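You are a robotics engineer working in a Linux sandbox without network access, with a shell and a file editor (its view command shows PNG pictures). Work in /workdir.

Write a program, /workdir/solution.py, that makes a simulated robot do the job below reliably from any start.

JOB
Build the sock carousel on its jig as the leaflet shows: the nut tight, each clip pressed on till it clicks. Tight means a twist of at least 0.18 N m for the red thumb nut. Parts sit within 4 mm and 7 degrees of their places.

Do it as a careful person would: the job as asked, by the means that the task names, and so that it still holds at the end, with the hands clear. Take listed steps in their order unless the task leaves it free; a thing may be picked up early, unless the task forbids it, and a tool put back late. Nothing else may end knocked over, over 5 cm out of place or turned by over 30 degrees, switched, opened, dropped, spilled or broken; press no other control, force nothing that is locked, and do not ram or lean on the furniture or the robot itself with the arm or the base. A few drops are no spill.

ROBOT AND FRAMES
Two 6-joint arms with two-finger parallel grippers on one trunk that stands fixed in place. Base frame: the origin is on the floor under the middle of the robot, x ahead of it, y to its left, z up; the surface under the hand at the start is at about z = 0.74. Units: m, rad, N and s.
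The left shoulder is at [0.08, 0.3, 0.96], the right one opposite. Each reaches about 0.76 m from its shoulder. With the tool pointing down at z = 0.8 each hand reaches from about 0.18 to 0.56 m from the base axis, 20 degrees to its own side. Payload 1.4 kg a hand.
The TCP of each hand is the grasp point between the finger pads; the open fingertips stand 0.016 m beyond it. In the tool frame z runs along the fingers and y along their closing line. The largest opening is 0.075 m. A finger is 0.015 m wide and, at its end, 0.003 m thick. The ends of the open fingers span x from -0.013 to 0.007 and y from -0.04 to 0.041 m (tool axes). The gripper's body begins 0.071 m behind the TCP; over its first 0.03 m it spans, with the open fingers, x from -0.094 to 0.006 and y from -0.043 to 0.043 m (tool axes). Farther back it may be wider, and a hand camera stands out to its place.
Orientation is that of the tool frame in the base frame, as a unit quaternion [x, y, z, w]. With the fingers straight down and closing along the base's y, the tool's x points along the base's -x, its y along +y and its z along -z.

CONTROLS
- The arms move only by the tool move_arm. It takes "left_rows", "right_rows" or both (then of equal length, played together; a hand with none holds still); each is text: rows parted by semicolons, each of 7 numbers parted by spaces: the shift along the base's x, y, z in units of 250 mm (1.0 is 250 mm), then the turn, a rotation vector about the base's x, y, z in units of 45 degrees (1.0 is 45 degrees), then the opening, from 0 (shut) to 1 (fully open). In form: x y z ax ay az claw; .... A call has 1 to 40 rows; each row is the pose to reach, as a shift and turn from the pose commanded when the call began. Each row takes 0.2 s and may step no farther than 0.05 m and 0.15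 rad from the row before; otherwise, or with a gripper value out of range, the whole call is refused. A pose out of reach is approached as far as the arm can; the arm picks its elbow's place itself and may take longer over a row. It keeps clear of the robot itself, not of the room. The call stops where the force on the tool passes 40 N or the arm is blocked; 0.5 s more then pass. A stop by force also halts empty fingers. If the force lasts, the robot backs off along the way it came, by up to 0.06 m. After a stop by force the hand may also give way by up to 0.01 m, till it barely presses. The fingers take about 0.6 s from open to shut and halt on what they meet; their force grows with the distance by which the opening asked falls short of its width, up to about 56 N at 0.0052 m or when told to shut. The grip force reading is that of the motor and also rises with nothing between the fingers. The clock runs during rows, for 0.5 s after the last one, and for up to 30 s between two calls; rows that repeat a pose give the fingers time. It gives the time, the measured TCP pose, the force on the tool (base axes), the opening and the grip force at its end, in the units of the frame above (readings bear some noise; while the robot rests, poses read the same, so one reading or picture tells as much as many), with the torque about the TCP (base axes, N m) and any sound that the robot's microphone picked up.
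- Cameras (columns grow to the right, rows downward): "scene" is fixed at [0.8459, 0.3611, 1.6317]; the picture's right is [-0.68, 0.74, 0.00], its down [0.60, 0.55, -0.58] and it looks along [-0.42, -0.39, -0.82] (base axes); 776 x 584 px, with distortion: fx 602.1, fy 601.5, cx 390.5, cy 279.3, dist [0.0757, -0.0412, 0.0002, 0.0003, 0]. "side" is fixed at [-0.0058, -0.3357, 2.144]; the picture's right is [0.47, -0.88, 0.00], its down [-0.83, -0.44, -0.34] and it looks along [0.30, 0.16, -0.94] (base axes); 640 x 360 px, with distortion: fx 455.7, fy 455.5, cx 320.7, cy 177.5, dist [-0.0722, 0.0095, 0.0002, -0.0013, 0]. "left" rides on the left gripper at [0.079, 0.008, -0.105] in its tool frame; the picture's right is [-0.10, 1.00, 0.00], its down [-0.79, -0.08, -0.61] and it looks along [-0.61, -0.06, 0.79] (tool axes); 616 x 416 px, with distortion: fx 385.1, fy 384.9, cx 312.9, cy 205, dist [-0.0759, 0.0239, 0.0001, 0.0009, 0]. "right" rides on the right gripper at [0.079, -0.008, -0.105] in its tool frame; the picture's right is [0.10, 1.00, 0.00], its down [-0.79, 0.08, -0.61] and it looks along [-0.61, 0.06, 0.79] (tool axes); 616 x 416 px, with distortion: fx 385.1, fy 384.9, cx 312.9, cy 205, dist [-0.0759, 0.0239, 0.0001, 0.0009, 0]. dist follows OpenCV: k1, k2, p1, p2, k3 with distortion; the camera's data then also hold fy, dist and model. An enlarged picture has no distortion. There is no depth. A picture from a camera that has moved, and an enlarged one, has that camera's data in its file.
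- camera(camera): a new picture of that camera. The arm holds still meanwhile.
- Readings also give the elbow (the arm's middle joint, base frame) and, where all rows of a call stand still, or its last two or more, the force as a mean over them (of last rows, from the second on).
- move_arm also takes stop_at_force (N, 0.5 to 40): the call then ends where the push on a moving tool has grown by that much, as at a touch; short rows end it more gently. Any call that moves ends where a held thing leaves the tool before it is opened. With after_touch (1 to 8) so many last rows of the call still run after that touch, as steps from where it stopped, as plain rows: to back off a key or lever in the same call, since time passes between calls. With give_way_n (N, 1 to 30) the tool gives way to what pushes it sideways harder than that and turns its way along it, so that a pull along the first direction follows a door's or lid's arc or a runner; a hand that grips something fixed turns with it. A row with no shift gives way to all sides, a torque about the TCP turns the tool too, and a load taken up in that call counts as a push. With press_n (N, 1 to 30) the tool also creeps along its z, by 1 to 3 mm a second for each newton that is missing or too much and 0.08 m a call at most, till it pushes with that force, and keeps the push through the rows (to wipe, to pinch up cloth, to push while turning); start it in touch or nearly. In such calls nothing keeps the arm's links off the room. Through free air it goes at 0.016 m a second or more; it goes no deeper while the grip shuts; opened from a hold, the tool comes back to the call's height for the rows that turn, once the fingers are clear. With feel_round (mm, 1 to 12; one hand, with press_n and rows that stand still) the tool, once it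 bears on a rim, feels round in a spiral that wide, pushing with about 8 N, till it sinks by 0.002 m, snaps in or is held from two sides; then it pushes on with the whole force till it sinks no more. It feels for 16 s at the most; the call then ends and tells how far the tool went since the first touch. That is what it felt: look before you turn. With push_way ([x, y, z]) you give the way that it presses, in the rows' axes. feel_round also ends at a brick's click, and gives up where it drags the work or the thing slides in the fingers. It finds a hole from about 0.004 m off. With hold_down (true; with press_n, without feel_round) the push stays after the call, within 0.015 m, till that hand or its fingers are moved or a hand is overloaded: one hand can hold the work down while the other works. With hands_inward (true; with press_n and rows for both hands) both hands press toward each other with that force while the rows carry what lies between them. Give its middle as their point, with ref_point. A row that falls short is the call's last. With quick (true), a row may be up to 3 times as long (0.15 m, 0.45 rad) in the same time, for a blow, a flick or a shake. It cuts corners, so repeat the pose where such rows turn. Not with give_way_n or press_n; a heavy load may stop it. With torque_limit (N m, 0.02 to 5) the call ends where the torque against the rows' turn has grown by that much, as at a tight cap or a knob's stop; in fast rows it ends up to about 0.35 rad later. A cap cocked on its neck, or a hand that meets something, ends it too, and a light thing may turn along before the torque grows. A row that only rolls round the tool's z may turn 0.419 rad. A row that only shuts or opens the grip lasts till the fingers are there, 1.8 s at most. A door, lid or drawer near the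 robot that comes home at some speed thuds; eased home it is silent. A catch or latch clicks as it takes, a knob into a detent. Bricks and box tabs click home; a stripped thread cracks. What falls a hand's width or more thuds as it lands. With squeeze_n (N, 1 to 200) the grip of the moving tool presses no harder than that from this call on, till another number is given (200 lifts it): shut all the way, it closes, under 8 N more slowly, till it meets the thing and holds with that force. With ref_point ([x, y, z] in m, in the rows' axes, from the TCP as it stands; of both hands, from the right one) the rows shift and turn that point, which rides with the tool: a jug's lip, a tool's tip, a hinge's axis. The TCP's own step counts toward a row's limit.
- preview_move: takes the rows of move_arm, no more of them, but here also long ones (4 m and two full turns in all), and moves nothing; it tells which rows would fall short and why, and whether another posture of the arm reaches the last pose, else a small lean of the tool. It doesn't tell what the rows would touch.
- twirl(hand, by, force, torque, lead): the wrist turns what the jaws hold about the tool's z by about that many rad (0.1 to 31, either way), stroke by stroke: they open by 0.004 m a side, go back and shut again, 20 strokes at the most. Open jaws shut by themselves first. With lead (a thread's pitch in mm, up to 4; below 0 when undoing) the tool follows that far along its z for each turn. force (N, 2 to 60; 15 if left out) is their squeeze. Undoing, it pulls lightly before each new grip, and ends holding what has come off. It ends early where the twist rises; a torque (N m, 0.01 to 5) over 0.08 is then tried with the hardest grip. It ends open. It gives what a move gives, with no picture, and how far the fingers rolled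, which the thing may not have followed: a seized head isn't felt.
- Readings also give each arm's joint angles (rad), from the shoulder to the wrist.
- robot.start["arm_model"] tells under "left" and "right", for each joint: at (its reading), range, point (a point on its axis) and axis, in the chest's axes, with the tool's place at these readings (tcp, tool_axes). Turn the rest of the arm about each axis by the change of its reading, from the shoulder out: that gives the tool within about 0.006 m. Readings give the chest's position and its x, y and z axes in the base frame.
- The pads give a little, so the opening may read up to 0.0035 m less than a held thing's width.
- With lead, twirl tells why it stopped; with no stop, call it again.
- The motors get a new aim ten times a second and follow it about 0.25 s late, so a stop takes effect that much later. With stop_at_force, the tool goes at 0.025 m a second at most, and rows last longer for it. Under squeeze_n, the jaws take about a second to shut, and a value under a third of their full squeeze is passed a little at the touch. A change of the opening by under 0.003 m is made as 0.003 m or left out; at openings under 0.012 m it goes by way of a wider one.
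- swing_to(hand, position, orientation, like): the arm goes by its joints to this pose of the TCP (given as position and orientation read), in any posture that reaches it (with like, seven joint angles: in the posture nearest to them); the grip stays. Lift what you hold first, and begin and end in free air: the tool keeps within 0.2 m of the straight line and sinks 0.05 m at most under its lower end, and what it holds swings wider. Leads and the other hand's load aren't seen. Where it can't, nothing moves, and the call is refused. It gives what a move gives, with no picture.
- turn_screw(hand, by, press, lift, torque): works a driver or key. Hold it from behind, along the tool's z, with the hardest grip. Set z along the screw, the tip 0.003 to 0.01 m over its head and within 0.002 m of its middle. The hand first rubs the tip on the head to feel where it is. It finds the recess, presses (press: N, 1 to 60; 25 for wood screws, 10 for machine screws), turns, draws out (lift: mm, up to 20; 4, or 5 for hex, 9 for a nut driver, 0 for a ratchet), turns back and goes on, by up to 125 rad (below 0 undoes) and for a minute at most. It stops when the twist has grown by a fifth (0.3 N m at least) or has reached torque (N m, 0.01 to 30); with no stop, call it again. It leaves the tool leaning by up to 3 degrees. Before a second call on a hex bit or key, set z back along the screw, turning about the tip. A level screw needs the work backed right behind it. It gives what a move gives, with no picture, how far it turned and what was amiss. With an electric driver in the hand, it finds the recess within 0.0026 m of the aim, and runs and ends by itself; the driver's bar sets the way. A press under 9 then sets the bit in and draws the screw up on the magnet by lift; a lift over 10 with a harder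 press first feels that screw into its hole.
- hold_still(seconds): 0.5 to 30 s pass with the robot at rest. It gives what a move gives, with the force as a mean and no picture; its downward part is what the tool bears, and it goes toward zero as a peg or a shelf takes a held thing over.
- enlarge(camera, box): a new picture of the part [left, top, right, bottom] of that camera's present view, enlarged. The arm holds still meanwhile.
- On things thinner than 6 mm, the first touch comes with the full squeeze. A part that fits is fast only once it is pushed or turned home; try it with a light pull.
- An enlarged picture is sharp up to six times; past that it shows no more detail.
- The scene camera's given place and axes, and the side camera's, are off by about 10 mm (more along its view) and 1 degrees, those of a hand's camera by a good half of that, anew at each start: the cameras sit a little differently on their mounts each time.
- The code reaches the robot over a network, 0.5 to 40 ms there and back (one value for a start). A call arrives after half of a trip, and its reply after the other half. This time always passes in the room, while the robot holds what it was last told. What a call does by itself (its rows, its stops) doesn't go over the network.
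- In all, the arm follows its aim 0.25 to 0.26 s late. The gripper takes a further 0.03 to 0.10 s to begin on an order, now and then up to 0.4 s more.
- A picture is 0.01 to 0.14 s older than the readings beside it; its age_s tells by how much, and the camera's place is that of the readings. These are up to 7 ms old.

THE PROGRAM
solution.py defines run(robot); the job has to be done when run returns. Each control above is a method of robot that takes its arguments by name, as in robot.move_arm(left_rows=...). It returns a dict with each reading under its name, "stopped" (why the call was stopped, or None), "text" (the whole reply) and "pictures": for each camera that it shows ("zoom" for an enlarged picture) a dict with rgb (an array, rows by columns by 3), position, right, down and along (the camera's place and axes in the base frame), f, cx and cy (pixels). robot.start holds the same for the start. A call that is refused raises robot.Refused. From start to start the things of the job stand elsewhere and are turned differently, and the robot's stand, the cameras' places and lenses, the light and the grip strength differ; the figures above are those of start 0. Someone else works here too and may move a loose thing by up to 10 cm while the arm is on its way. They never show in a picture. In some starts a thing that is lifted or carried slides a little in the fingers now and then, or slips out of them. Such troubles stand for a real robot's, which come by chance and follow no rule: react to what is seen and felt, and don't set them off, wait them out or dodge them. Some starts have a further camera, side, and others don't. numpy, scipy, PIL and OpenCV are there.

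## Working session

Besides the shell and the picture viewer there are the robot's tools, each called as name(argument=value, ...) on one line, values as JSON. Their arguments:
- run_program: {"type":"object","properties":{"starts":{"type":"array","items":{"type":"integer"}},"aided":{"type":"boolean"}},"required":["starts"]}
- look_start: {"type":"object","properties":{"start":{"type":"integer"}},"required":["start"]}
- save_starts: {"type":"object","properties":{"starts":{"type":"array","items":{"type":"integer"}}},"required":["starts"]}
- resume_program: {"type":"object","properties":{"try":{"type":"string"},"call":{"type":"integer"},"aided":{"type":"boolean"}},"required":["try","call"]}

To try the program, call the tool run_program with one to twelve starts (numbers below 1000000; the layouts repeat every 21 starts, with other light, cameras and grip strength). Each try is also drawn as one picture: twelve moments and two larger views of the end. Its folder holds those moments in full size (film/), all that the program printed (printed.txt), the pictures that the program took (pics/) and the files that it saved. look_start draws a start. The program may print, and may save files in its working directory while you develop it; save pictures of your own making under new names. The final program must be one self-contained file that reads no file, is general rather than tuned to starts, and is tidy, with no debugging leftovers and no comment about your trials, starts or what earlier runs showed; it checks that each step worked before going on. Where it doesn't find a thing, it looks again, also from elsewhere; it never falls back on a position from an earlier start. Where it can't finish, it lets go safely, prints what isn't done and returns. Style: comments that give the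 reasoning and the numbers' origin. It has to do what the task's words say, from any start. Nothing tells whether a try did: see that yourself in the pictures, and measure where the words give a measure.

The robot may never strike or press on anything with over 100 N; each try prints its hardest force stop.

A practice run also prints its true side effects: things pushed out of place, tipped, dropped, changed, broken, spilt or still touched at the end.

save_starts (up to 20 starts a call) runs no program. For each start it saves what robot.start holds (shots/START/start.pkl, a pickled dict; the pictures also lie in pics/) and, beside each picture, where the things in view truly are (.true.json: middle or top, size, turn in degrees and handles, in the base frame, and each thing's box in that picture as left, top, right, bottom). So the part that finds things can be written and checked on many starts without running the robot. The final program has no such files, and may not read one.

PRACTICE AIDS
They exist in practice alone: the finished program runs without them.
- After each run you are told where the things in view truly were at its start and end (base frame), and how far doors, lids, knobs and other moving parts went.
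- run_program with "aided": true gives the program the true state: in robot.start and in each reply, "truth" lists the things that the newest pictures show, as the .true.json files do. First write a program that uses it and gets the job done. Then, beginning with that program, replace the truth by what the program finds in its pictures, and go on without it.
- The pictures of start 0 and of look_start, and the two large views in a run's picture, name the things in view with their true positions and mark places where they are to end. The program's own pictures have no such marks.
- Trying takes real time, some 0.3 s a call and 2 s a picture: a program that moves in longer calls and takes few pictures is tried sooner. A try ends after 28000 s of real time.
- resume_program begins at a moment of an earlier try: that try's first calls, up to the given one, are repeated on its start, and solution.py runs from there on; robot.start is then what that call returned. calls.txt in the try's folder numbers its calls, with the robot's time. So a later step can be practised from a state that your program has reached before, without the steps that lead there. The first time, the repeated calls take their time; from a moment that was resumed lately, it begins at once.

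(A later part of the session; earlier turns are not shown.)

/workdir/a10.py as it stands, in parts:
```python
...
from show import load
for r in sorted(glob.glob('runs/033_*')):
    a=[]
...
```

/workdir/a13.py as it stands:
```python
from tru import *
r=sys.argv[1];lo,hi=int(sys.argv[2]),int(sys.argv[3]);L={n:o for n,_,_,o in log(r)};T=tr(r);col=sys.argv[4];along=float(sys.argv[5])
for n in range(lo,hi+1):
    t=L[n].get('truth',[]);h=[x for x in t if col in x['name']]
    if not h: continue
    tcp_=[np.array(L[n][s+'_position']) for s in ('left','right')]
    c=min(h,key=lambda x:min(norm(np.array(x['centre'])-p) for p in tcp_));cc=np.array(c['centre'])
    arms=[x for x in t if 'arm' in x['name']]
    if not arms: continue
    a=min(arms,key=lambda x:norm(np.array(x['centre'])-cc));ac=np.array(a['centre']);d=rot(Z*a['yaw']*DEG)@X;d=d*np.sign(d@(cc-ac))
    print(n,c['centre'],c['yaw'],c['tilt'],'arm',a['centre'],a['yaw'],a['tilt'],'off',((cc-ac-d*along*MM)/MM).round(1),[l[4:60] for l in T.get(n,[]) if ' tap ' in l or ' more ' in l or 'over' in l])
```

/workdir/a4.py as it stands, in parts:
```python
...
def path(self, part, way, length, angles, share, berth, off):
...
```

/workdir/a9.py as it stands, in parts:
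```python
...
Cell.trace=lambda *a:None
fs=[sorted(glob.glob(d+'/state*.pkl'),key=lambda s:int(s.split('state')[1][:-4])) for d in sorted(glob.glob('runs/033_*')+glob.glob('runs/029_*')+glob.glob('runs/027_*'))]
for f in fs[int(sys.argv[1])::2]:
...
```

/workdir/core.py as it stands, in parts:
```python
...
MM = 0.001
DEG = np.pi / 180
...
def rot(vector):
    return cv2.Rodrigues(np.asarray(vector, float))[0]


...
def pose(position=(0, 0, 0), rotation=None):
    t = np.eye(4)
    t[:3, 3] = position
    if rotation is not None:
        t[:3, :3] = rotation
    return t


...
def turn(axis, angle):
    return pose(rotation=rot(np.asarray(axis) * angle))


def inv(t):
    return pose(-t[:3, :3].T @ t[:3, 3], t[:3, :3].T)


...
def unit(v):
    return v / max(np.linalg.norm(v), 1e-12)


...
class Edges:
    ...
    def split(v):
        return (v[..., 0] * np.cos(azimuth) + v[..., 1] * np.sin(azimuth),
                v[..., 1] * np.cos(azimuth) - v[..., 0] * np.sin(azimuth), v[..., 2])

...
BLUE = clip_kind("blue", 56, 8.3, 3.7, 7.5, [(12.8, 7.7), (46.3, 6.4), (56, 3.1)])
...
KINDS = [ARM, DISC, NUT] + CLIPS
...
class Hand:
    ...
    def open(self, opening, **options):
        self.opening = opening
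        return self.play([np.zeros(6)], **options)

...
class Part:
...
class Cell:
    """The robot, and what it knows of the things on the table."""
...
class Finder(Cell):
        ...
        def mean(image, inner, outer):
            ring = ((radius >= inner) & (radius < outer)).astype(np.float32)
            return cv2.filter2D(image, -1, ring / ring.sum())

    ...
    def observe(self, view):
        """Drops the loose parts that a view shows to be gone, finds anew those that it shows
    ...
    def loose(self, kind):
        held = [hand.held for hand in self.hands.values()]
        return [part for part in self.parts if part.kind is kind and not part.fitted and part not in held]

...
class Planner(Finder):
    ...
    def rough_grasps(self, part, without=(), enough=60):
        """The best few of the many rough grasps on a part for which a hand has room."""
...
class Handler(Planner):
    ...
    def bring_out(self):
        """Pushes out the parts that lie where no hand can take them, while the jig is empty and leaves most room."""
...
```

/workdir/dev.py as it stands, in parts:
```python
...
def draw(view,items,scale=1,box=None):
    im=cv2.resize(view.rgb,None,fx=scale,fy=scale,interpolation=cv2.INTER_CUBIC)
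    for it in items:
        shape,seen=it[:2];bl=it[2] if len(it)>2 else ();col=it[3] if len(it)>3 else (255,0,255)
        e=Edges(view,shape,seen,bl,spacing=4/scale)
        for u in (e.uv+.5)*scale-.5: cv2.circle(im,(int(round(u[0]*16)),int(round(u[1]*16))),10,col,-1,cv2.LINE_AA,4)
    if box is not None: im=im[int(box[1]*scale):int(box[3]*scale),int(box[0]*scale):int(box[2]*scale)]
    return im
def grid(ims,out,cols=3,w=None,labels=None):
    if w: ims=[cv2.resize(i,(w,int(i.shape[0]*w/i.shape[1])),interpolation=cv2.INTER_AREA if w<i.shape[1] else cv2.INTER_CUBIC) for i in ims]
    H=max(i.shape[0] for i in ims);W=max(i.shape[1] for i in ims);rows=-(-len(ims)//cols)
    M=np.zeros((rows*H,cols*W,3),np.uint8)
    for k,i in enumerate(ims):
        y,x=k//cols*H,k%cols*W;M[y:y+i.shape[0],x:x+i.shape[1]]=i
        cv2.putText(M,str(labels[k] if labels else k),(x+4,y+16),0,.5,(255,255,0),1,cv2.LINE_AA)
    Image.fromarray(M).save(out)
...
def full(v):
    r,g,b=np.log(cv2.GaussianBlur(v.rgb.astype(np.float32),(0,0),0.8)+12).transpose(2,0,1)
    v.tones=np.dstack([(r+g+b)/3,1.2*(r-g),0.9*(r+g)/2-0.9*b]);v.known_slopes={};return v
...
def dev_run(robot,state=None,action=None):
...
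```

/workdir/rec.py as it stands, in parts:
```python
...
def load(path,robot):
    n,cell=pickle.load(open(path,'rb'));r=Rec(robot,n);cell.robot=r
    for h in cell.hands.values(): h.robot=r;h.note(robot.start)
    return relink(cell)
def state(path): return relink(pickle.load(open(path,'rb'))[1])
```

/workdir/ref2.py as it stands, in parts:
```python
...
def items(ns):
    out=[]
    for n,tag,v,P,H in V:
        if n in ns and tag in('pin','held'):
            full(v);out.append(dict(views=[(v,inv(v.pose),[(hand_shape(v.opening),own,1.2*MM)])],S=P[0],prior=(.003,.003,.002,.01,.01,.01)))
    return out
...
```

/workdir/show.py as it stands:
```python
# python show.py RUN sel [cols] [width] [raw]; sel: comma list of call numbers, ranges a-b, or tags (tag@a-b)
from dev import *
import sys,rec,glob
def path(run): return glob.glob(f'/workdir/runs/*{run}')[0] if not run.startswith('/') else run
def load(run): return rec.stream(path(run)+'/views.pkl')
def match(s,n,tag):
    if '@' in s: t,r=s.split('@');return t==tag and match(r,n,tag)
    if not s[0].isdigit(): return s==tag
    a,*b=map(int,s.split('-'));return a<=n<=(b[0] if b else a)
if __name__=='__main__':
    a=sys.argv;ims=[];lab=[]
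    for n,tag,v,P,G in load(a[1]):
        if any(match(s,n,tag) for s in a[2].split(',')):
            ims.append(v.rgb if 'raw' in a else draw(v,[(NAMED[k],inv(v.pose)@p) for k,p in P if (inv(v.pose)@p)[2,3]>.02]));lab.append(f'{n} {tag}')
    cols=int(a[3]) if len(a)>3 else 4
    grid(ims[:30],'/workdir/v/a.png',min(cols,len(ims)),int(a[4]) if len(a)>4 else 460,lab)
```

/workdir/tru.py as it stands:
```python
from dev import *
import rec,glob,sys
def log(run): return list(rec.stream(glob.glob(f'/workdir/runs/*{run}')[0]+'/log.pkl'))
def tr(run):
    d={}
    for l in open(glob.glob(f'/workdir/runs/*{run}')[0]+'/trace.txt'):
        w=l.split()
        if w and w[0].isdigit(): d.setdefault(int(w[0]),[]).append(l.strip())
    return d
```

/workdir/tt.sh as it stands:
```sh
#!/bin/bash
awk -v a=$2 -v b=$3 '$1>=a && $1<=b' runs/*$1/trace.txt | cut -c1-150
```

```bash
cd /workdir && sed -i "s/for s in ('left','right')\]/for s in ('left','right') if s+'_position' in L[n]] or tcp_/" a13.py && OMP_NUM_THREADS=1 python a13.py 033_start63 864 951 blue 49.1 | cut -c1-200 | awk 'NR<36 || NR>66'
```

```text
864 [0.49, -0.217, 0.89] -77.0 0 arm [0.48, -0.17, 0.83] -77.0 0 off [-1.   0.8 60. ] []
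865 [0.49, -0.217, 0.89] -77.0 0 arm [0.48, -0.17, 0.83] -77.0 0 off [-1.   0.8 60. ] []
866 [0.489, -0.216, 0.868] -78.0 1 arm [0.48, -0.17, 0.83] -77.0 0 off [-2.   1.8 38. ] ['tap [0. 0.] [-1.2  1.3] -0.165 3.8']
867 [0.49, -0.217, 0.868] -78.0 1 arm [0.48, -0.17, 0.83] -77.0 0 off [-1.   0.8 38. ] ['tap [0.2 0. ] [-0.4  1.5] 0.024 3.6']
868 [0.49, -0.218, 0.868] -78.0 1 arm [0.481, -0.17, 0.83] -77.0 0 off [-2.  -0.2 38. ] ['tap [0. 0.] [-0.3  1.1] -0.424 4.3']
869 [0.49, -0.219, 0.868] -78.0 1 arm [0.481, -0.17, 0.83] -77.0 0 off [-2.  -1.2 38. ] ['tap [ 0.  -0.2] [-0.4  0.3] -0.304 4.0']
870 [0.493, -0.22, 0.868] -78.0 1 arm [0.481, -0.17, 0.83] -77.0 0 off [ 1.  -2.2 38. ] ['tap [ 0.5 -0.2] [ 1.6 -0.5] -0.114 1.6']
871 [0.492, -0.22, 0.868] -78.0 1 arm [0.481, -0.17, 0.83] -77.0 0 off [-0.  -2.2 38. ] ['tap [ 0.2 -0.2] [ 1.  -0.6] -0.205 5.5']
872 [0.487, -0.221, 0.875] -78.0 3 arm [0.481, -0.17, 0.83] -77.0 0 off [-5.  -3.2 45. ] []
873 [0.493, -0.22, 0.9] -78.0 1 arm [0.481, -0.17, 0.83] -77.0 0 off [ 1.  -2.2 70. ] []
874 [0.492, -0.22, 0.894] -78.0 1 arm [0.481, -0.17, 0.83] -77.0 0 off [-0.  -2.2 64. ] []
875 [0.492, -0.22, 0.894] -78.0 1 arm [0.481, -0.17, 0.83] -77.0 0 off [-0.  -2.2 64. ] []
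876 [0.492, -0.219, 0.868] -78.0 1 arm [0.481, -0.17, 0.83] -77.0 0 off [-0.  -1.2 38. ] ['tap [-1.  -0.5] [-0.2 -1.3] 0.07 1.9']
877 [0.493, -0.218, 0.868] -78.0 1 arm [0.481, -0.17, 0.83] -77.0 0 off [ 1.  -0.2 38. ] ['tap [0. 0.] [ 0.6 -0.9] 0.541 1.0']
878 [0.493, -0.218, 0.867] -78.0 1 arm [0.481, -0.17, 0.83] -77.0 0 off [ 1.  -0.2 37. ] ['more [ 1.  -0.9] -0.463 3.0']
879 [0.49, -0.218, 0.868] -79.0 1 arm [0.481, -0.17, 0.83] -77.0 0 off [-2.  -0.2 38. ] ['tap [0. 0.] [-1.4 -0.8] -0.43 3.4']
880 [0.492, -0.216, 0.867] -79.0 1 arm [0.481, -0.17, 0.83] -77.0 0 off [-0.   1.8 37. ] ['tap [0.5 0.2] [0.4 1.4] -0.6 1.6']
881 [0.493, -0.215, 0.868] -78.0 1 arm [0.481, -0.17, 0.83] -77.0 0 off [ 1.   2.8 38. ] ['tap [0.5 0.2] [1.2 2.1] 0.006 3.4']
882 [0.492, -0.215, 0.868] -78.0 1 arm [0.481, -0.17, 0.83] -77.0 0 off [-0.   2.8 38. ] ['tap [0. 0.] [0.3 1.7] 0.035 3.3']
883 [0.487, -0.216, 0.877] -79.0 3 arm [0.481, -0.17, 0.83] -77.0 0 off [-5.   1.8 47. ] []
884 [0.492, -0.217, 0.906] -78.0 2 arm [0.481, -0.17, 0.83] -77.0 0 off [-0.   0.8 76. ] []
885 [0.494, -0.219, 0.898] -78.0 1 arm [0.481, -0.17, 0.83] -77.0 0 off [ 2.  -1.2 68. ] []
886 [0.494, -0.219, 0.898] -78.0 1 arm [0.481, -0.17, 0.83] -77.0 0 off [ 2.  -1.2 68. ] []
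887 [0.495, -0.219, 0.868] -78.0 2 arm [0.481, -0.17, 0.83] -77.0 0 off [ 3.  -1.2 38. ] ['tap [0. 0.] [ 2.8 -1.1] 0.151 2.0']
888 [0.492, -0.22, 0.868] -78.0 2 arm [0.481, -0.17, 0.83] -77.0 0 off [-0.  -2.2 38. ] ['tap [-0.2  0. ] [-0.7 -1.8] -0.167 4.2']
889 [0.493, -0.219, 0.868] -78.0 2 arm [0.481, -0.17, 0.83] -77.0 0 off [ 1.  -1.2 38. ] ['tap [0. 0.] [ 0.7 -1.6] -0.359 0.2']
890 [0.494, -0.219, 0.868] -78.0 1 arm [0.481, -0.17, 0.83] -76.0 0 off [ 1.1 -1.4 38. ] ['more [ 1.  -1.2] -0.349 2.9']
891 [0.493, -0.218, 0.868] -78.0 2 arm [0.481, -0.17, 0.83] -76.0 0 off [ 0.1 -0.4 38. ] ['tap [0. 0.] [ 0.1 -0.4] -0.116 3.8']
892 [0.492, -0.216, 0.868] -78.0 2 arm [0.481, -0.17, 0.83] -76.0 0 off [-0.9  1.6 38. ] ['tap [0.2 0.2] [-0.5  1.5] -0.09 3.0']
893 [0.492, -0.216, 0.868] -78.0 2 arm [0.481, -0.17, 0.83] -76.0 0 off [-0.9  1.6 38. ] ['tap [0.2 0.2] [-0.8  1.2] -0.047 3.1']
894 [0.491, -0.217, 0.877] -78.0 3 arm [0.481, -0.17, 0.83] -76.0 0 off [-1.9  0.6 47. ] []
895 [0.494, -0.216, 0.895] -78.0 2 arm [0.481, -0.17, 0.83] -76.0 0 off [ 1.1  1.6 65. ] []
896 [0.491, -0.218, 0.888] -79.0 2 arm [0.481, -0.17, 0.83] -76.0 0 off [-1.9 -0.4 58. ] []
897 [0.491, -0.218, 0.888] -79.0 2 arm [0.481, -0.17, 0.83] -76.0 0 off [-1.9 -0.4 58. ] []
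898 [0.497, -0.218, 0.868] -78.0 2 arm [0.481, -0.17, 0.83] -76.0 0 off [ 4.1 -0.4 38. ] ['tap [1.5 0.5] [ 3.6 -0.3] 0.852 3.2']
930 [0.342, 0.081, 0.768] -32.0 0 arm [0.406, -0.052, 0.83] 141.0 0 off [-25.8 102.1 -62. ] []
931 [0.342, 0.081, 0.768] -32.0 0 arm [0.406, -0.052, 0.83] 141.0 0 off [-25.8 102.1 -62. ] []
932 [0.342, 0.081, 0.768] -32.0 0 arm [0.406, -0.052, 0.83] 141.0 0 off [-25.8 102.1 -62. ] []
933 [0.342, 0.081, 0.768] -32.0 0 arm [0.406, -0.052, 0.83] 141.0 0 off [-25.8 102.1 -62. ] []
934 [0.34, 0.079, 0.802] -33.0 1 arm [0.406, -0.052, 0.83] 141.0 0 off [-27.8 100.1 -28. ] []
935 [0.496, -0.216, 0.903] -76.0 0 arm [0.482, -0.17, 0.83] -76.0 0 off [ 2.1  1.6 73. ] []
936 [0.492, -0.218, 0.891] -76.0 1 arm [0.482, -0.17, 0.83] -76.0 0 off [-1.9 -0.4 61. ] []
937 [0.492, -0.218, 0.887] -76.0 0 arm [0.482, -0.17, 0.83] -76.0 0 off [-1.9 -0.4 57. ] []
938 [0.492, -0.218, 0.887] -76.0 0 arm [0.482, -0.17, 0.83] -76.0 0 off [-1.9 -0.4 57. ] []
939 [0.495, -0.22, 0.868] -77.0 2 arm [0.482, -0.17, 0.83] -76.0 0 off [ 1.1 -2.4 38. ] ['tap [0. 0.] [ 1.5 -4.3] -0.691 0.4']
940 [0.495, -0.22, 0.868] -77.0 2 arm [0.482, -0.17, 0.83] -76.0 0 off [ 1.1 -2.4 38. ] ['more [ 1.5 -3.1] -0.698 2.7']
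941 [0.493, -0.215, 0.866] -76.0 2 arm [0.482, -0.17, 0.83] -76.0 0 off [-0.9  2.6 36. ] ['tap [0.  0.2] [-0.4  0.8] -2.277 -0.6']
942 [0.493, -0.215, 0.862] -76.0 2 arm [0.482, -0.17, 0.83] -76.0 0 off [-0.9  2.6 32. ] ['more [-0.3  1.2] -6.386 -0.4']
943 [0.493, -0.215, 0.862] -76.0 2 arm [0.482, -0.17, 0.83] -76.0 0 off [-0.9  2.6 32. ] ['over True [-0.2  1.3  3.3  0.3 -0.4 -0.3]']
944 [0.493, -0.215, 0.861] -77.0 2 arm [0.482, -0.17, 0.83] -76.0 0 off [-0.9  2.6 31. ] []
945 [0.493, -0.215, 0.861] -76.0 3 arm [0.482, -0.17, 0.83] -76.0 0 off [-0.9  2.6 31. ] []
946 [0.493, -0.215, 0.861] -76.0 4 arm [0.482, -0.17, 0.83] -76.0 0 off [-0.9  2.6 31. ] []
947 [0.493, -0.215, 0.861] -76.0 4 arm [0.482, -0.17, 0.83] -76.0 0 off [-0.9  2.6 31. ] []
948 [0.494, -0.215, 0.861] -76.0 4 arm [0.482, -0.17, 0.83] -76.0 0 off [ 0.1  2.6 31. ] []
949 [0.494, -0.215, 0.86] -76.0 4 arm [0.482, -0.17, 0.83] -75.0 0 off [-0.7  2.4 30. ] []
950 [0.494, -0.215, 0.86] -76.0 4 arm [0.482, -0.17, 0.83] -75.0 0 off [-0.7  2.4 30. ] []
951 [0.494, -0.215, 0.86] -76.0 3 arm [0.482, -0.17, 0.83] -75.0 0 off [-0.7  2.4 30. ] []
```

```bash
cd /workdir && cat > a14.py <<'EOF'
from tru import *
import re
num=lambda s:[float(x) for x in re.findall(r'-?\d+\.?\d*(?:e-?\d+)?',s)]
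R={}
for r in sorted(glob.glob('runs/033_*')+glob.glob('runs/029_*')):
    lines=open(r+'/trace.txt').read().split('\n');jig=None;goal=None;taps=[];last=None;o=[]
    for l in lines:
        w=l.split()
        if len(w)<2: continue
        if w[1]=='fixed': jig=np.array(num(l[l.index('['):])[:2])
        if w[1]=='plan' and 'True' in w: goal=np.array(num(l)[-3:-1]);kind=w[2];hand=[x for x in w if x in('left','right')][0];lean=num(l[l.index('['):])[0];taps=[]
        if w[1]=='tap': taps.append(num(l)[3:5]);last=num(l)[3:5]
        if w[1]=='more': last=num(l)[1:3]
        if w[1]=='over' and kind in('blue','yellow'):
            out=unit(goal-jig);tan=np.array([-out[1],out[0]]);off=np.array(num(l)[1:3])
            R.setdefault(kind,[]).append((np.array(last)@out,np.array(last)@tan,off@out,off@tan,len(taps),lean,hand=='left',*last))
for k,a in R.items():
    a=np.array(a,float);print(k,len(a),'mean',a.mean(0).round(2),'sd',a.std(0).round(2),'taps',np.percentile(a[:,4],[50,75,90,99]))
    for lo,hi in((-50,-25),(-25,-10),(-10,10),(10,50)):
        b=a[(a[:,5]>=lo)&(a[:,5]<hi)];print('  lean',lo,hi,len(b),b.mean(0).round(2))
EOF
OMP_NUM_THREADS=1 python a14.py
```

```text
yellow 60 mean [ 0.01 -0.03  0.02  0.04  4.02 -6.    0.4   0.21  0.2 ] sd [ 0.84  0.74  0.95  0.7   4.58 11.06  0.49  0.78  0.75] taps [ 3.    4.    8.   21.87]
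  lean -50 -25 2 [  0.7   -0.17   0.26   0.52   1.   -33.     0.5    0.7   -0.2 ]
  lean -25 -10 16 [  0.04   0.12   0.31   0.17   3.69 -18.38   0.31   0.42   0.46]
  lean -10 10 41 [-0.03 -0.08 -0.1  -0.06  4.32 -0.88  0.41  0.12  0.14]
  lean 10 50 1 [-0.06 -0.51 -0.27  0.88  3.   36.    1.   -0.1  -0.5 ]
blue 60 mean [ -0.43   0.1   -0.88   0.01   5.08 -11.7    0.47   0.14   0.32] sd [ 1.33  0.98  1.26  0.81  4.03 13.39  0.5   1.48  0.78] taps [ 4.    7.   11.   15.23]
  lean -50 -25 10 [ -0.75   0.    -0.07   0.47   6.3  -35.4    0.5   -1.11   0.12]
  lean -25 -10 18 [ -0.07   0.37  -0.57   0.16   5.56 -17.67   0.5    0.35   0.37]
  lean -10 10 32 [-0.54 -0.02 -1.31 -0.21  4.44 -0.94  0.44  0.41  0.35]
  lean 10 50 0 [nan nan nan nan nan nan nan nan nan]/workdir/a14.py:20: RuntimeWarning: Mean of empty slice.
  b=a[(a[:,5]>=lo)&(a[:,5]<hi)];print('  lean',lo,hi,len(b),b.mean(0).round(2))
numpy/_core/_methods.py:136: RuntimeWarning: invalid value encountered in divide
  ret = um.true_divide(
```

```bash
cd /workdir && ./tt.sh 033_start63 660 836 | grep "seen\|pin\|plan\|step" | cut -c1-150 | tail -32
```

```text
687 step check the arms and clips sim 992 wall 1630 cpu 78
700 step fit 5 x blue clip sim 1008 wall 1655 cpu 80
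700 plan blue clip False 0.043 right [-18.   0.   0.] [-11.3   0.   37.1] 0.031 [ 356.7 -279.9  747.8] [ 326.  -215.8  748.8]
703 seen [0, 0, 0, 0, 5]
704 pin [61. 25. 44. 18.] 1.0 1.0 [ 356.1 -279.   748.6] -2.887
718 plan blue clip False 0.026 right [12.  0.  0.] [-11.    0.   42.3] 0.031 [ 340.  -240.   747.3] [413.7  -0.3 820. ]
720 seen [0, 0, 0, 0, 5]
721 pin [68. 31. 42. 24.] 1.0 1.0 [ 341.2 -240.7  748.4] -2.557
733 plan blue clip True 0.013 right [-12.   0.   0.] [ 0.  -1.6 37.9] 0.031 [413.7  -0.3 848. ] [ 495.5 -218.1  831.2]
735 seen [0, 0, 0, 0, 4]
735 plan blue clip False 1.029 right [-12.   0.   8.] [-9.9  0.  14.7] 0.024 [ 617.1 -250.5  746. ] [315.8  26.  748.8]
739 seen [0, 0, 0, 0, 4]
740 pin [56. 26. 34. 12.] 1.0 1.0 [ 614.  -250.7  748.9] -3.24
754 plan blue clip False 0.003 left [6. 0. 0.] [-10.7  -0.   41.3] 0.031 [340.   40.  747.3] [ 355.9 -118.6  820. ]
758 seen [0, 0, 0, 0, 4]
759 pin [75. 32. 45. 22.] 1.0 1.0 [341.9  38.4 748.9] -3.361
773 plan blue clip True 0.0 right [0. 0. 0.] [ 0.   0.5 38. ] 0.031 [ 355.9 -118.6  848. ] [ 363.  -167.1  831.2]
776 seen [0, 0, 0, 0, 4]
777 pin [47. 28.] 1.0 0.755 [ 358.9 -118.3  848.4] 57.295
795 step fit 4 x blue clip sim 1133 wall 1861 cpu 99
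795 plan blue clip False 0.492 right [-24.   0.   0.] [-11.7   0.   43.3] 0.031 [ 457.4 -486.7  747.7] [ 413.6 -198.1  820. ]
797 seen [0, 0, 0, 0, 3]
798 pin [69. 15. 28.  7.] 1.0 1.0 [ 456.6 -486.6  748. ] -2.173
809 plan blue clip True 0.0 right [0. 0. 0.] [ 0.5 -0.  38. ] 0.031 [ 413.6 -198.1  848. ] [371.3 -20.1 831.2]
812 seen [0, 0, 0, 0, 3]
813 pin [72. 26.] 1.0 0.983 [ 416.7 -199.5  847.7] 57.295
836 step fit 3 x blue clip sim 1180 wall 1950 cpu 102
836 plan blue clip False 0.166 right [6. 0. 0.] [-10.7   0.   41.3] 0.031 [ 482.5 -515.2  746.2] [ 544.  -179.9  820. ]
```

```bash
cd /workdir && cat > a15.py <<'EOF'
from dev import *
import rec,sys,glob,time
from show import load
Cell.trace=lambda *a:None
r='033_start63';ims=[];lab=[]
V={n:(v,P) for n,tag,v,P,G in load(r) if tag=='seen'}
def setup(n,state,extra=None):
    c=rec.state(f'runs/{r}/state{state}.pkl');c.parts=[p for p in c.parts if p.kind is not BLUE]
    for k,p in V[n][1]:
        if k=='blue clip': q=Part(BLUE,p);q.fitted=bool(p[2,3]>.828);q.sharp=np.inf;c.parts.append(q)
    if extra is not None: q=Part(BLUE,extra);q.sharp=np.inf;c.parts.append(q)
    return c
stand=pose((.4137,-.0003,.82),rot(Z*0))
from tru import log
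L={n:o for n,_,_,o in log(r)};print([x for x in L[735]['truth'] if 'blue' in x['name']])
for n,st,yaw in ((735,700,39),(735,700,None),(758,700,None),(1024,956,None)):
    c=setup(n if n!=1024 else 1021,st,None if yaw is None else stand@turn(Z,yaw*DEG));v=full(V[n][0]);t=time.time();c.observe(v)
    print(n,[((p.middle/MM).round().tolist(),round(p.score,2)) for p in c.loose(BLUE)],round(time.time()-t,1))
    ims.append(draw(v,[(p.kind.shape,inv(v.pose)@p.place) for p in c.loose(BLUE) if (inv(v.pose)@p.place)[2,3]>.02]));lab.append(n)
grid(ims,'v/a.png',2,616,lab)
EOF
OMP_NUM_THREADS=1 python a15.py
```

```text
[{'name': 'blue sock clip', 'centre': [0.477, -0.512, 0.748], 'size': [0.017, 0.017, 0.056], 'yaw': -100.0, 'tilt': 93, 'foot_top_z': [0.738, 0.758]}, {'name': 'blue sock clip', 'centre': [0.453, -0.486, 0.748], 'size': [0.017, 0.017, 0.056], 'yaw': 69.0, 'tilt': 93, 'foot_top_z': [0.738, 0.758]}, {'name': 'blue sock clip', 'centre': [0.411, -0.001, 0.848], 'size': [0.017, 0.017, 0.056], 'yaw': -168.0, 'tilt': 0, 'foot_top_z': [0.82, 0.876]}, {'name': 'blue sock clip', 'centre': [0.611, -0.252, 0.748], 'size': [0.017, 0.017, 0.056], 'yaw': -55.0, 'tilt': 93, 'foot_top_z': [0.738, 0.758]}]
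735 [([457.0, -487.0, 748.0], 0.0), ([604.0, -122.0, 747.0], 0.0), ([482.0, -515.0, 746.0], 0.0), ([617.0, -250.0, 746.0], 0.0), ([414.0, -0.0, 848.0], 0.0)] 0.3
735 [([457.0, -487.0, 748.0], 0.0), ([604.0, -122.0, 747.0], 0.0), ([482.0, -515.0, 746.0], 0.0), ([617.0, -250.0, 746.0], 0.0)] 0.3
758 [([457.0, -487.0, 748.0], 0.0), ([604.0, -122.0, 747.0], 0.0), ([482.0, -515.0, 746.0], 0.0), ([340.0, 40.0, 747.0], 0.0)] 0.0
1024 [([607.0, -124.0, 747.0], 0.0), ([414.0, -1.0, 848.0], 0.64)] 0.2
```

View /workdir/v/a.png

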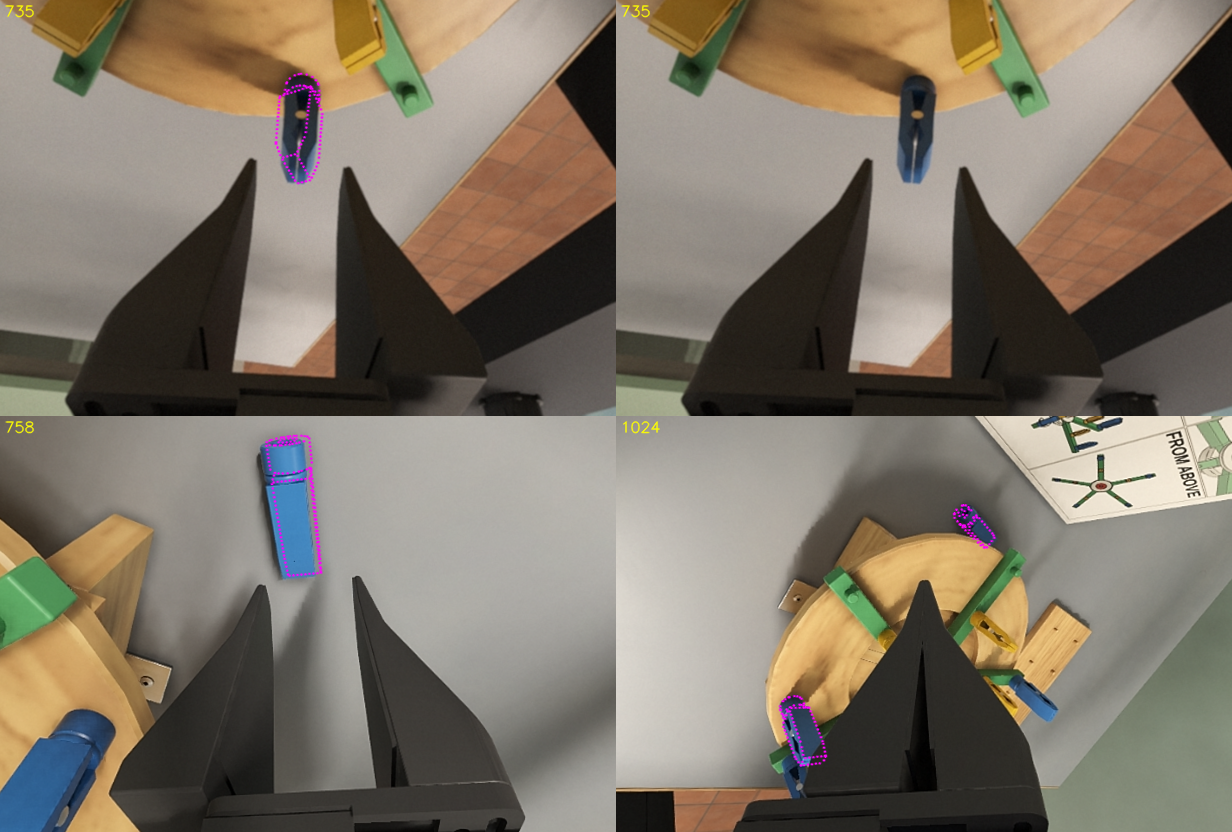

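```bash
cd /workdir && cat > solution.py <<'EOF'
import sys,os
os.environ['OMP_NUM_THREADS']='1'
sys.path.insert(0,'/workdir')
from dev import *
def act(c):
    c.trace('step',None,'bring out')
    c.bring_out()
    print([(p.kind.name[0],(p.middle/MM).round().tolist(),n) for p in c.parts if (n:=len(c.rough_grasps(p,c.parts,10)))<10],[len(c.loose(k)) for k in KINDS])
def run(robot):
    dev_run(robot,None,act)
EOF
```

```text
(no output)
```

run_program(starts=[21,63,42,84,105,39,60,81], aided=true)

```text
start 21: the program ran to its end; ended at 168 s after 97 calls; force stops 0; side effects: none; picture: runs/036_start21/film.png
truly, at the start (base frame, m): carousel arm middle [0.434, 0.199, 0.75], turned 5.0 degrees; carousel arm middle [0.537, 0.332, 0.75], turned -11.0 degrees; carousel arm middle [0.607, 0.035, 0.75], turned -87.0 degrees; carousel arm middle [0.379, 0.094, 0.75], turned -87.0 degrees; carousel arm middle [0.385, 0.268, 0.75], turned -34.0 degrees; clamp disc middle [0.618, 0.261, 0.746], turned 115.0 degrees; red thumb nut middle [0.516, 0.119, 0.748], turned 167.0 degrees; yellow sock clip middle [0.361, -0.33, 0.758], turned 73.0 degrees; yellow sock clip middle [0.316, -0.515, 0.746], turned -21.0 degrees; yellow sock clip middle [0.406, -0.431, 0.758], turned 133.0 degrees; yellow sock clip middle [0.272, -0.455, 0.746], turned 54.0 degrees; yellow sock clip middle [0.526, -0.336, 0.758], turned -19.0 degrees; blue sock clip middle [0.477, -0.512, 0.748], turned -100.0 degrees; blue sock clip middle [0.453, -0.486, 0.748], turned 69.0 degrees; blue sock clip middle [0.354, -0.279, 0.748], turned 44.0 degrees; blue sock clip middle [0.611, -0.252, 0.748], turned -55.0 degrees
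truly, at the end (base frame, m): carousel arm middle [0.434, 0.199, 0.75], turned 5.0 degrees; carousel arm middle [0.537, 0.332, 0.75], turned -11.0 degrees; carousel arm middle [0.607, 0.035, 0.75], turned -87.0 degrees; carousel arm middle [0.379, 0.094, 0.75], turned -87.0 degrees; carousel arm middle [0.385, 0.268, 0.75], turned -34.0 degrees; clamp disc middle [0.618, 0.261, 0.746], turned 115.0 degrees; red thumb nut middle [0.516, 0.119, 0.748], turned 167.0 degrees; yellow sock clip middle [0.361, -0.33, 0.758], turned 73.0 degrees; yellow sock clip middle [0.316, -0.515, 0.746], turned -21.0 degrees; yellow sock clip middle [0.406, -0.431, 0.758], turned 133.0 degrees; yellow sock clip middle [0.272, -0.455, 0.746], turned 54.0 degrees; yellow sock clip middle [0.526, -0.336, 0.758], turned -19.0 degrees; blue sock clip middle [0.477, -0.512, 0.748], turned -100.0 degrees; blue sock clip middle [0.453, -0.486, 0.748], turned 69.0 degrees; blue sock clip middle [0.354, -0.279, 0.748], turned 44.0 degrees; blue sock clip middle [0.611, -0.252, 0.748], turned -55.0 degrees
[('b', [605.0, -123.0, 744.0], 0)] [5, 1, 1, 5, 5]
[0, 0, 0, 0, 0] 97 calls, wall 411 cpu 89 []

start 63: the program ran to its end; ended at 155 s after 98 calls; force stops 0; side effects: none; picture: runs/036_start63/film.png
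truly, at the start (base frame, m): carousel arm middle [0.434, 0.199, 0.75], turned 5.0 degrees; carousel arm middle [0.537, 0.332, 0.75], turned -11.0 degrees; carousel arm middle [0.607, 0.035, 0.75], turned -87.0 degrees; carousel arm middle [0.379, 0.094, 0.75], turned -87.0 degrees; carousel arm middle [0.385, 0.268, 0.75], turned -34.0 degrees; clamp disc middle [0.618, 0.261, 0.746], turned 115.0 degrees; red thumb nut middle [0.516, 0.119, 0.748], turned 167.0 degrees; yellow sock clip middle [0.361, -0.33, 0.758], turned 73.0 degrees; yellow sock clip middle [0.316, -0.515, 0.746], turned -21.0 degrees; yellow sock clip middle [0.406, -0.431, 0.758], turned 133.0 degrees; yellow sock clip middle [0.272, -0.455, 0.746], turned 54.0 degrees; yellow sock clip middle [0.526, -0.336, 0.758], turned -19.0 degrees; blue sock clip middle [0.477, -0.512, 0.748], turned -100.0 degrees; blue sock clip middle [0.453, -0.486, 0.748], turned 69.0 degrees; blue sock clip middle [0.354, -0.279, 0.748], turned 44.0 degrees; blue sock clip middle [0.611, -0.252, 0.748], turned -55.0 degrees
truly, at the end (base frame, m): carousel arm middle [0.434, 0.199, 0.75], turned 5.0 degrees; carousel arm middle [0.537, 0.332, 0.75], turned -11.0 degrees; carousel arm middle [0.607, 0.035, 0.75], turned -87.0 degrees; carousel arm middle [0.379, 0.094, 0.75], turned -87.0 degrees; carousel arm middle [0.385, 0.268, 0.75], turned -34.0 degrees; clamp disc middle [0.618, 0.261, 0.746], turned 115.0 degrees; red thumb nut middle [0.516, 0.119, 0.748], turned 167.0 degrees; yellow sock clip middle [0.361, -0.33, 0.758], turned 73.0 degrees; yellow sock clip middle [0.316, -0.515, 0.746], turned -21.0 degrees; yellow sock clip middle [0.406, -0.431, 0.758], turned 133.0 degrees; yellow sock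 clip middle [0.272, -0.455, 0.746], turned 54.0 degrees; yellow sock clip middle [0.526, -0.336, 0.758], turned -19.0 degrees; blue sock clip middle [0.477, -0.512, 0.748], turned -100.0 degrees; blue sock clip middle [0.453, -0.486, 0.748], turned 69.0 degrees; blue sock clip middle [0.354, -0.279, 0.748], turned 44.0 degrees; blue sock clip middle [0.611, -0.252, 0.748], turned -55.0 degrees
[] [5, 1, 1, 5, 4]
[0, 0, 0, 0, 0] 98 calls, wall 320 cpu 49 []

start 42: the program ran to its end; ended at 229 s after 110 calls; force stops 0; side effects: none; picture: runs/036_start42/film.png
truly, at the start (base frame, m): carousel arm middle [0.434, 0.199, 0.75], turned 5.0 degrees; carousel arm middle [0.537, 0.332, 0.75], turned -11.0 degrees; carousel arm middle [0.607, 0.035, 0.75], turned -87.0 degrees; carousel arm middle [0.379, 0.094, 0.75], turned -87.0 degrees; carousel arm middle [0.385, 0.268, 0.75], turned -34.0 degrees; clamp disc middle [0.618, 0.261, 0.746], turned 115.0 degrees; red thumb nut middle [0.516, 0.119, 0.748], turned 167.0 degrees; yellow sock clip middle [0.361, -0.33, 0.758], turned 73.0 degrees; yellow sock clip middle [0.316, -0.515, 0.746], turned -21.0 degrees; yellow sock clip middle [0.406, -0.431, 0.758], turned 133.0 degrees; yellow sock clip middle [0.272, -0.455, 0.746], turned 54.0 degrees; yellow sock clip middle [0.526, -0.336, 0.758], turned -19.0 degrees; blue sock clip middle [0.477, -0.512, 0.748], turned -100.0 degrees; blue sock clip middle [0.453, -0.486, 0.748], turned 69.0 degrees; blue sock clip middle [0.354, -0.279, 0.748], turned 44.0 degrees; blue sock clip middle [0.611, -0.252, 0.748], turned -55.0 degrees
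truly, at the end (base frame, m): carousel arm middle [0.434, 0.199, 0.75], turned 5.0 degrees; carousel arm middle [0.537, 0.332, 0.75], turned -11.0 degrees; carousel arm middle [0.607, 0.035, 0.75], turned -87.0 degrees; carousel arm middle [0.379, 0.094, 0.75], turned -87.0 degrees; carousel arm middle [0.385, 0.268, 0.75], turned -34.0 degrees; clamp disc middle [0.618, 0.261, 0.746], turned 115.0 degrees; red thumb nut middle [0.516, 0.119, 0.748], turned 167.0 degrees; yellow sock clip middle [0.361, -0.33, 0.758], turned 73.0 degrees; yellow sock clip middle [0.316, -0.515, 0.746], turned -21.0 degrees; yellow sock clip middle [0.406, -0.431, 0.758], turned 133.0 degrees; yellow sock clip middle [0.272, -0.455, 0.746], turned 54.0 degrees; yellow sock clip middle [0.526, -0.336, 0.758], turned -19.0 degrees; blue sock clip middle [0.477, -0.512, 0.748], turned -100.0 degrees; blue sock clip middle [0.453, -0.486, 0.748], turned 69.0 degrees; blue sock clip middle [0.354, -0.279, 0.748], turned 44.0 degrees; blue sock clip middle [0.611, -0.252, 0.748], turned -55.0 degrees
[('b', [586.0, -135.0, 747.0], 0)] [5, 0, 1, 5, 5]
[0, 0, 0, 0, 0] 110 calls, wall 516 cpu 125 []

start 84: the program ran to its end; ended at 158 s after 94 calls; force stops 0; side effects: none; picture: runs/036_start84/film.png
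truly, at the start (base frame, m): carousel arm middle [0.434, 0.199, 0.75], turned 5.0 degrees; carousel arm middle [0.537, 0.332, 0.75], turned -11.0 degrees; carousel arm middle [0.607, 0.035, 0.75], turned -87.0 degrees; carousel arm middle [0.379, 0.094, 0.75], turned -87.0 degrees; carousel arm middle [0.385, 0.268, 0.75], turned -34.0 degrees; clamp disc middle [0.618, 0.261, 0.746], turned 115.0 degrees; red thumb nut middle [0.516, 0.119, 0.748], turned 167.0 degrees; yellow sock clip middle [0.361, -0.33, 0.758], turned 73.0 degrees; yellow sock clip middle [0.316, -0.515, 0.746], turned -21.0 degrees; yellow sock clip middle [0.406, -0.431, 0.758], turned 133.0 degrees; yellow sock clip middle [0.272, -0.455, 0.746], turned 54.0 degrees; yellow sock clip middle [0.526, -0.336, 0.758], turned -19.0 degrees; blue sock clip middle [0.477, -0.512, 0.748], turned -100.0 degrees; blue sock clip middle [0.453, -0.486, 0.748], turned 69.0 degrees; blue sock clip middle [0.354, -0.279, 0.748], turned 44.0 degrees; blue sock clip middle [0.611, -0.252, 0.748], turned -55.0 degrees
truly, at the end (base frame, m): carousel arm middle [0.434, 0.199, 0.75], turned 5.0 degrees; carousel arm middle [0.537, 0.332, 0.75], turned -11.0 degrees; carousel arm middle [0.607, 0.035, 0.75], turned -87.0 degrees; carousel arm middle [0.379, 0.094, 0.75], turned -87.0 degrees; carousel arm middle [0.385, 0.268, 0.75], turned -34.0 degrees; clamp disc middle [0.618, 0.261, 0.746], turned 115.0 degrees; red thumb nut middle [0.516, 0.119, 0.748], turned 167.0 degrees; yellow sock clip middle [0.361, -0.33, 0.758], turned 73.0 degrees; yellow sock clip middle [0.316, -0.515, 0.746], turned -21.0 degrees; yellow sock clip middle [0.406, -0.431, 0.758], turned 133.0 degrees; yellow sock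 clip middle [0.272, -0.455, 0.746], turned 54.0 degrees; yellow sock clip middle [0.526, -0.336, 0.758], turned -19.0 degrees; blue sock clip middle [0.477, -0.512, 0.748], turned -100.0 degrees; blue sock clip middle [0.453, -0.486, 0.748], turned 69.0 degrees; blue sock clip middle [0.354, -0.279, 0.748], turned 44.0 degrees; blue sock clip middle [0.611, -0.252, 0.748], turned -55.0 degrees
[] [5, 1, 1, 5, 4]
[0, 0, 0, 0, 0] 94 calls, wall 314 cpu 50 []

start 105: the program ran to its end; ended at 251 s after 112 calls; force stops 0; side effects: none; picture: runs/036_start105/film.png
truly, at the start (base frame, m): carousel arm middle [0.434, 0.199, 0.75], turned 5.0 degrees; carousel arm middle [0.537, 0.332, 0.75], turned -11.0 degrees; carousel arm middle [0.607, 0.035, 0.75], turned -87.0 degrees; carousel arm middle [0.379, 0.094, 0.75], turned -87.0 degrees; carousel arm middle [0.385, 0.268, 0.75], turned -34.0 degrees; clamp disc middle [0.618, 0.261, 0.746], turned 115.0 degrees; red thumb nut middle [0.516, 0.119, 0.748], turned 167.0 degrees; yellow sock clip middle [0.361, -0.33, 0.758], turned 73.0 degrees; yellow sock clip middle [0.316, -0.515, 0.746], turned -21.0 degrees; yellow sock clip middle [0.406, -0.431, 0.758], turned 133.0 degrees; yellow sock clip middle [0.272, -0.455, 0.746], turned 54.0 degrees; yellow sock clip middle [0.526, -0.336, 0.758], turned -19.0 degrees; blue sock clip middle [0.477, -0.512, 0.748], turned -100.0 degrees; blue sock clip middle [0.453, -0.486, 0.748], turned 69.0 degrees; blue sock clip middle [0.354, -0.279, 0.748], turned 44.0 degrees; blue sock clip middle [0.611, -0.252, 0.748], turned -55.0 degrees
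truly, at the end (base frame, m): carousel arm middle [0.434, 0.199, 0.75], turned 5.0 degrees; carousel arm middle [0.537, 0.332, 0.75], turned -11.0 degrees; carousel arm middle [0.607, 0.035, 0.75], turned -87.0 degrees; carousel arm middle [0.379, 0.094, 0.75], turned -87.0 degrees; carousel arm middle [0.385, 0.268, 0.75], turned -34.0 degrees; clamp disc middle [0.618, 0.261, 0.746], turned 115.0 degrees; red thumb nut middle [0.516, 0.119, 0.748], turned 167.0 degrees; yellow sock clip middle [0.361, -0.33, 0.758], turned 73.0 degrees; yellow sock clip middle [0.316, -0.515, 0.746], turned -21.0 degrees; yellow sock clip middle [0.406, -0.431, 0.758], turned 133.0 degrees; yellow sock clip middle [0.272, -0.455, 0.746], turned 54.0 degrees; yellow sock clip middle [0.526, -0.336, 0.758], turned -19.0 degrees; blue sock clip middle [0.477, -0.512, 0.748], turned -100.0 degrees; blue sock clip middle [0.453, -0.486, 0.748], turned 69.0 degrees; blue sock clip middle [0.354, -0.279, 0.748], turned 44.0 degrees; blue sock clip middle [0.607, -0.259, 0.748], turned -55.0 degrees
[] [5, 1, 1, 5, 4]
[0, 0, 0, 0, 0] 112 calls, wall 463 cpu 85 []

start 39: the program ran to its end; ended at 226 s after 103 calls; force stops 0; side effects: none; picture: runs/036_start39/film.png
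truly, at the start (base frame, m): carousel arm middle [0.514, 0.142, 0.75], turned 42.0 degrees; carousel arm middle [0.538, -0.144, 0.75], turned -93.0 degrees; carousel arm middle [0.293, 0.174, 0.75], turned -115.0 degrees; carousel arm middle [0.227, 0.423, 0.75], turned -3.0 degrees; carousel arm middle [0.472, 0.26, 0.75], turned -169.0 degrees; clamp disc middle [0.232, 0.059, 0.746], turned 35.0 degrees; red thumb nut middle [0.187, 0.261, 0.748], turned -128.0 degrees; yellow sock clip middle [0.492, -0.275, 0.746], turned 35.0 degrees; yellow sock clip middle [0.199, -0.31, 0.746], turned 33.0 degrees; yellow sock clip middle [0.234, -0.292, 0.746], turned 133.0 degrees; yellow sock clip middle [0.175, -0.397, 0.746], turned 97.0 degrees; yellow sock clip middle [0.272, -0.421, 0.758], turned 50.0 degrees; blue sock clip middle [0.347, -0.368, 0.76], turned -139.0 degrees; blue sock clip middle [0.18, -0.132, 0.748], turned 160.0 degrees; blue sock clip middle [0.358, -0.269, 0.748], turned -62.0 degrees; blue sock clip middle [0.441, -0.45, 0.76], turned -173.0 degrees
truly, at the end (base frame, m): carousel arm middle [0.514, 0.142, 0.75], turned 42.0 degrees; carousel arm middle [0.538, -0.144, 0.75], turned -93.0 degrees; carousel arm middle [0.293, 0.174, 0.75], turned -115.0 degrees; carousel arm middle [0.227, 0.423, 0.75], turned -3.0 degrees; carousel arm middle [0.472, 0.26, 0.75], turned -169.0 degrees; clamp disc middle [0.232, 0.059, 0.746], turned 35.0 degrees; red thumb nut middle [0.187, 0.261, 0.748], turned -128.0 degrees; yellow sock clip middle [0.492, -0.275, 0.746], turned 35.0 degrees; yellow sock clip middle [0.199, -0.31, 0.746], turned 33.0 degrees; yellow sock clip middle [0.234, -0.292, 0.746], turned 133.0 degrees; yellow sock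 clip middle [0.175, -0.397, 0.746], turned 97.0 degrees; yellow sock clip middle [0.272, -0.421, 0.758], turned 50.0 degrees; blue sock clip middle [0.347, -0.368, 0.76], turned -139.0 degrees; blue sock clip middle [0.176, -0.148, 0.748], turned 127.0 degrees; blue sock clip middle [0.358, -0.269, 0.748], turned -62.0 degrees; blue sock clip middle [0.441, -0.45, 0.76], turned -173.0 degrees
[('y', [170.0, -399.0, 747.0], 2), ('b', [174.0, -147.0, 748.0], 0)] [5, 1, 1, 5, 5]
[0, 0, 0, 0, 0] 103 calls, wall 503 cpu 124 []

start 60: the program ran to its end; ended at 422 s after 161 calls; force stops 0; side effects: none; picture: runs/036_start60/film.png
truly, at the start (base frame, m): carousel arm middle [0.514, 0.142, 0.75], turned 42.0 degrees; carousel arm middle [0.538, -0.144, 0.75], turned -93.0 degrees; carousel arm middle [0.293, 0.174, 0.75], turned -115.0 degrees; carousel arm middle [0.227, 0.423, 0.75], turned -3.0 degrees; carousel arm middle [0.472, 0.26, 0.75], turned -169.0 degrees; clamp disc middle [0.232, 0.059, 0.746], turned 35.0 degrees; red thumb nut middle [0.187, 0.261, 0.748], turned -128.0 degrees; yellow sock clip middle [0.492, -0.275, 0.746], turned 35.0 degrees; yellow sock clip middle [0.199, -0.31, 0.746], turned 33.0 degrees; yellow sock clip middle [0.234, -0.292, 0.746], turned 133.0 degrees; yellow sock clip middle [0.175, -0.397, 0.746], turned 97.0 degrees; yellow sock clip middle [0.272, -0.421, 0.758], turned 50.0 degrees; blue sock clip middle [0.347, -0.368, 0.76], turned -139.0 degrees; blue sock clip middle [0.18, -0.132, 0.748], turned 160.0 degrees; blue sock clip middle [0.358, -0.269, 0.748], turned -62.0 degrees; blue sock clip middle [0.441, -0.45, 0.76], turned -173.0 degrees
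truly, at the end (base frame, m): carousel arm middle [0.514, 0.142, 0.75], turned 42.0 degrees; carousel arm middle [0.538, -0.144, 0.75], turned -93.0 degrees; carousel arm middle [0.293, 0.174, 0.75], turned -115.0 degrees; carousel arm middle [0.227, 0.423, 0.75], turned -3.0 degrees; carousel arm middle [0.472, 0.26, 0.75], turned -169.0 degrees; clamp disc middle [0.232, 0.059, 0.746], turned 35.0 degrees; red thumb nut middle [0.187, 0.261, 0.748], turned -128.0 degrees; yellow sock clip middle [0.492, -0.275, 0.746], turned 35.0 degrees; yellow sock clip middle [0.199, -0.31, 0.746], turned 33.0 degrees; yellow sock clip middle [0.234, -0.292, 0.746], turned 133.0 degrees; yellow sock clip middle [0.175, -0.397, 0.746], turned 97.0 degrees; yellow sock clip middle [0.272, -0.421, 0.758], turned 50.0 degrees; blue sock clip middle [0.347, -0.368, 0.76], turned -139.0 degrees; blue sock clip middle [0.178, -0.147, 0.748], turned 131.0 degrees; blue sock clip middle [0.358, -0.269, 0.748], turned -62.0 degrees; blue sock clip middle [0.441, -0.45, 0.76], turned -173.0 degrees
[('b', [178.0, -147.0, 748.0], 1)] [5, 1, 1, 5, 5]
[0, 0, 0, 0, 0] 161 calls, wall 733 cpu 211 []

start 81: the program ran to its end; ended at 205 s after 98 calls; force stops 0; side effects: none; picture: runs/036_start81/film.png
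truly, at the start (base frame, m): carousel arm middle [0.514, 0.142, 0.75], turned 42.0 degrees; carousel arm middle [0.538, -0.144, 0.75], turned -93.0 degrees; carousel arm middle [0.293, 0.174, 0.75], turned -115.0 degrees; carousel arm middle [0.227, 0.423, 0.75], turned -3.0 degrees; carousel arm middle [0.472, 0.26, 0.75], turned -169.0 degrees; clamp disc middle [0.232, 0.059, 0.746], turned 35.0 degrees; red thumb nut middle [0.187, 0.261, 0.748], turned -128.0 degrees; yellow sock clip middle [0.492, -0.275, 0.746], turned 35.0 degrees; yellow sock clip middle [0.199, -0.31, 0.746], turned 33.0 degrees; yellow sock clip middle [0.234, -0.292, 0.746], turned 133.0 degrees; yellow sock clip middle [0.175, -0.397, 0.746], turned 97.0 degrees; yellow sock clip middle [0.272, -0.421, 0.758], turned 50.0 degrees; blue sock clip middle [0.347, -0.368, 0.76], turned -139.0 degrees; blue sock clip middle [0.18, -0.132, 0.748], turned 160.0 degrees; blue sock clip middle [0.358, -0.269, 0.748], turned -62.0 degrees; blue sock clip middle [0.441, -0.45, 0.76], turned -173.0 degrees
truly, at the end (base frame, m): carousel arm middle [0.514, 0.142, 0.75], turned 42.0 degrees; carousel arm middle [0.538, -0.144, 0.75], turned -93.0 degrees; carousel arm middle [0.293, 0.174, 0.75], turned -115.0 degrees; carousel arm middle [0.227, 0.423, 0.75], turned -3.0 degrees; carousel arm middle [0.472, 0.26, 0.75], turned -169.0 degrees; clamp disc middle [0.232, 0.059, 0.746], turned 35.0 degrees; red thumb nut middle [0.187, 0.261, 0.748], turned -128.0 degrees; yellow sock clip middle [0.492, -0.275, 0.746], turned 35.0 degrees; yellow sock clip middle [0.199, -0.31, 0.746], turned 33.0 degrees; yellow sock clip middle [0.234, -0.292, 0.746], turned 133.0 degrees; yellow sock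 clip middle [0.175, -0.397, 0.746], turned 97.0 degrees; yellow sock clip middle [0.272, -0.421, 0.758], turned 50.0 degrees; blue sock clip middle [0.347, -0.368, 0.76], turned -139.0 degrees; blue sock clip middle [0.179, -0.138, 0.748], turned 145.0 degrees; blue sock clip middle [0.358, -0.269, 0.748], turned -62.0 degrees; blue sock clip middle [0.441, -0.45, 0.76], turned -173.0 degrees
[('b', [180.0, -136.0, 748.0], 0)] [5, 1, 1, 5, 5]
[0, 0, 0, 0, 0] 98 calls, wall 417 cpu 85 []
```

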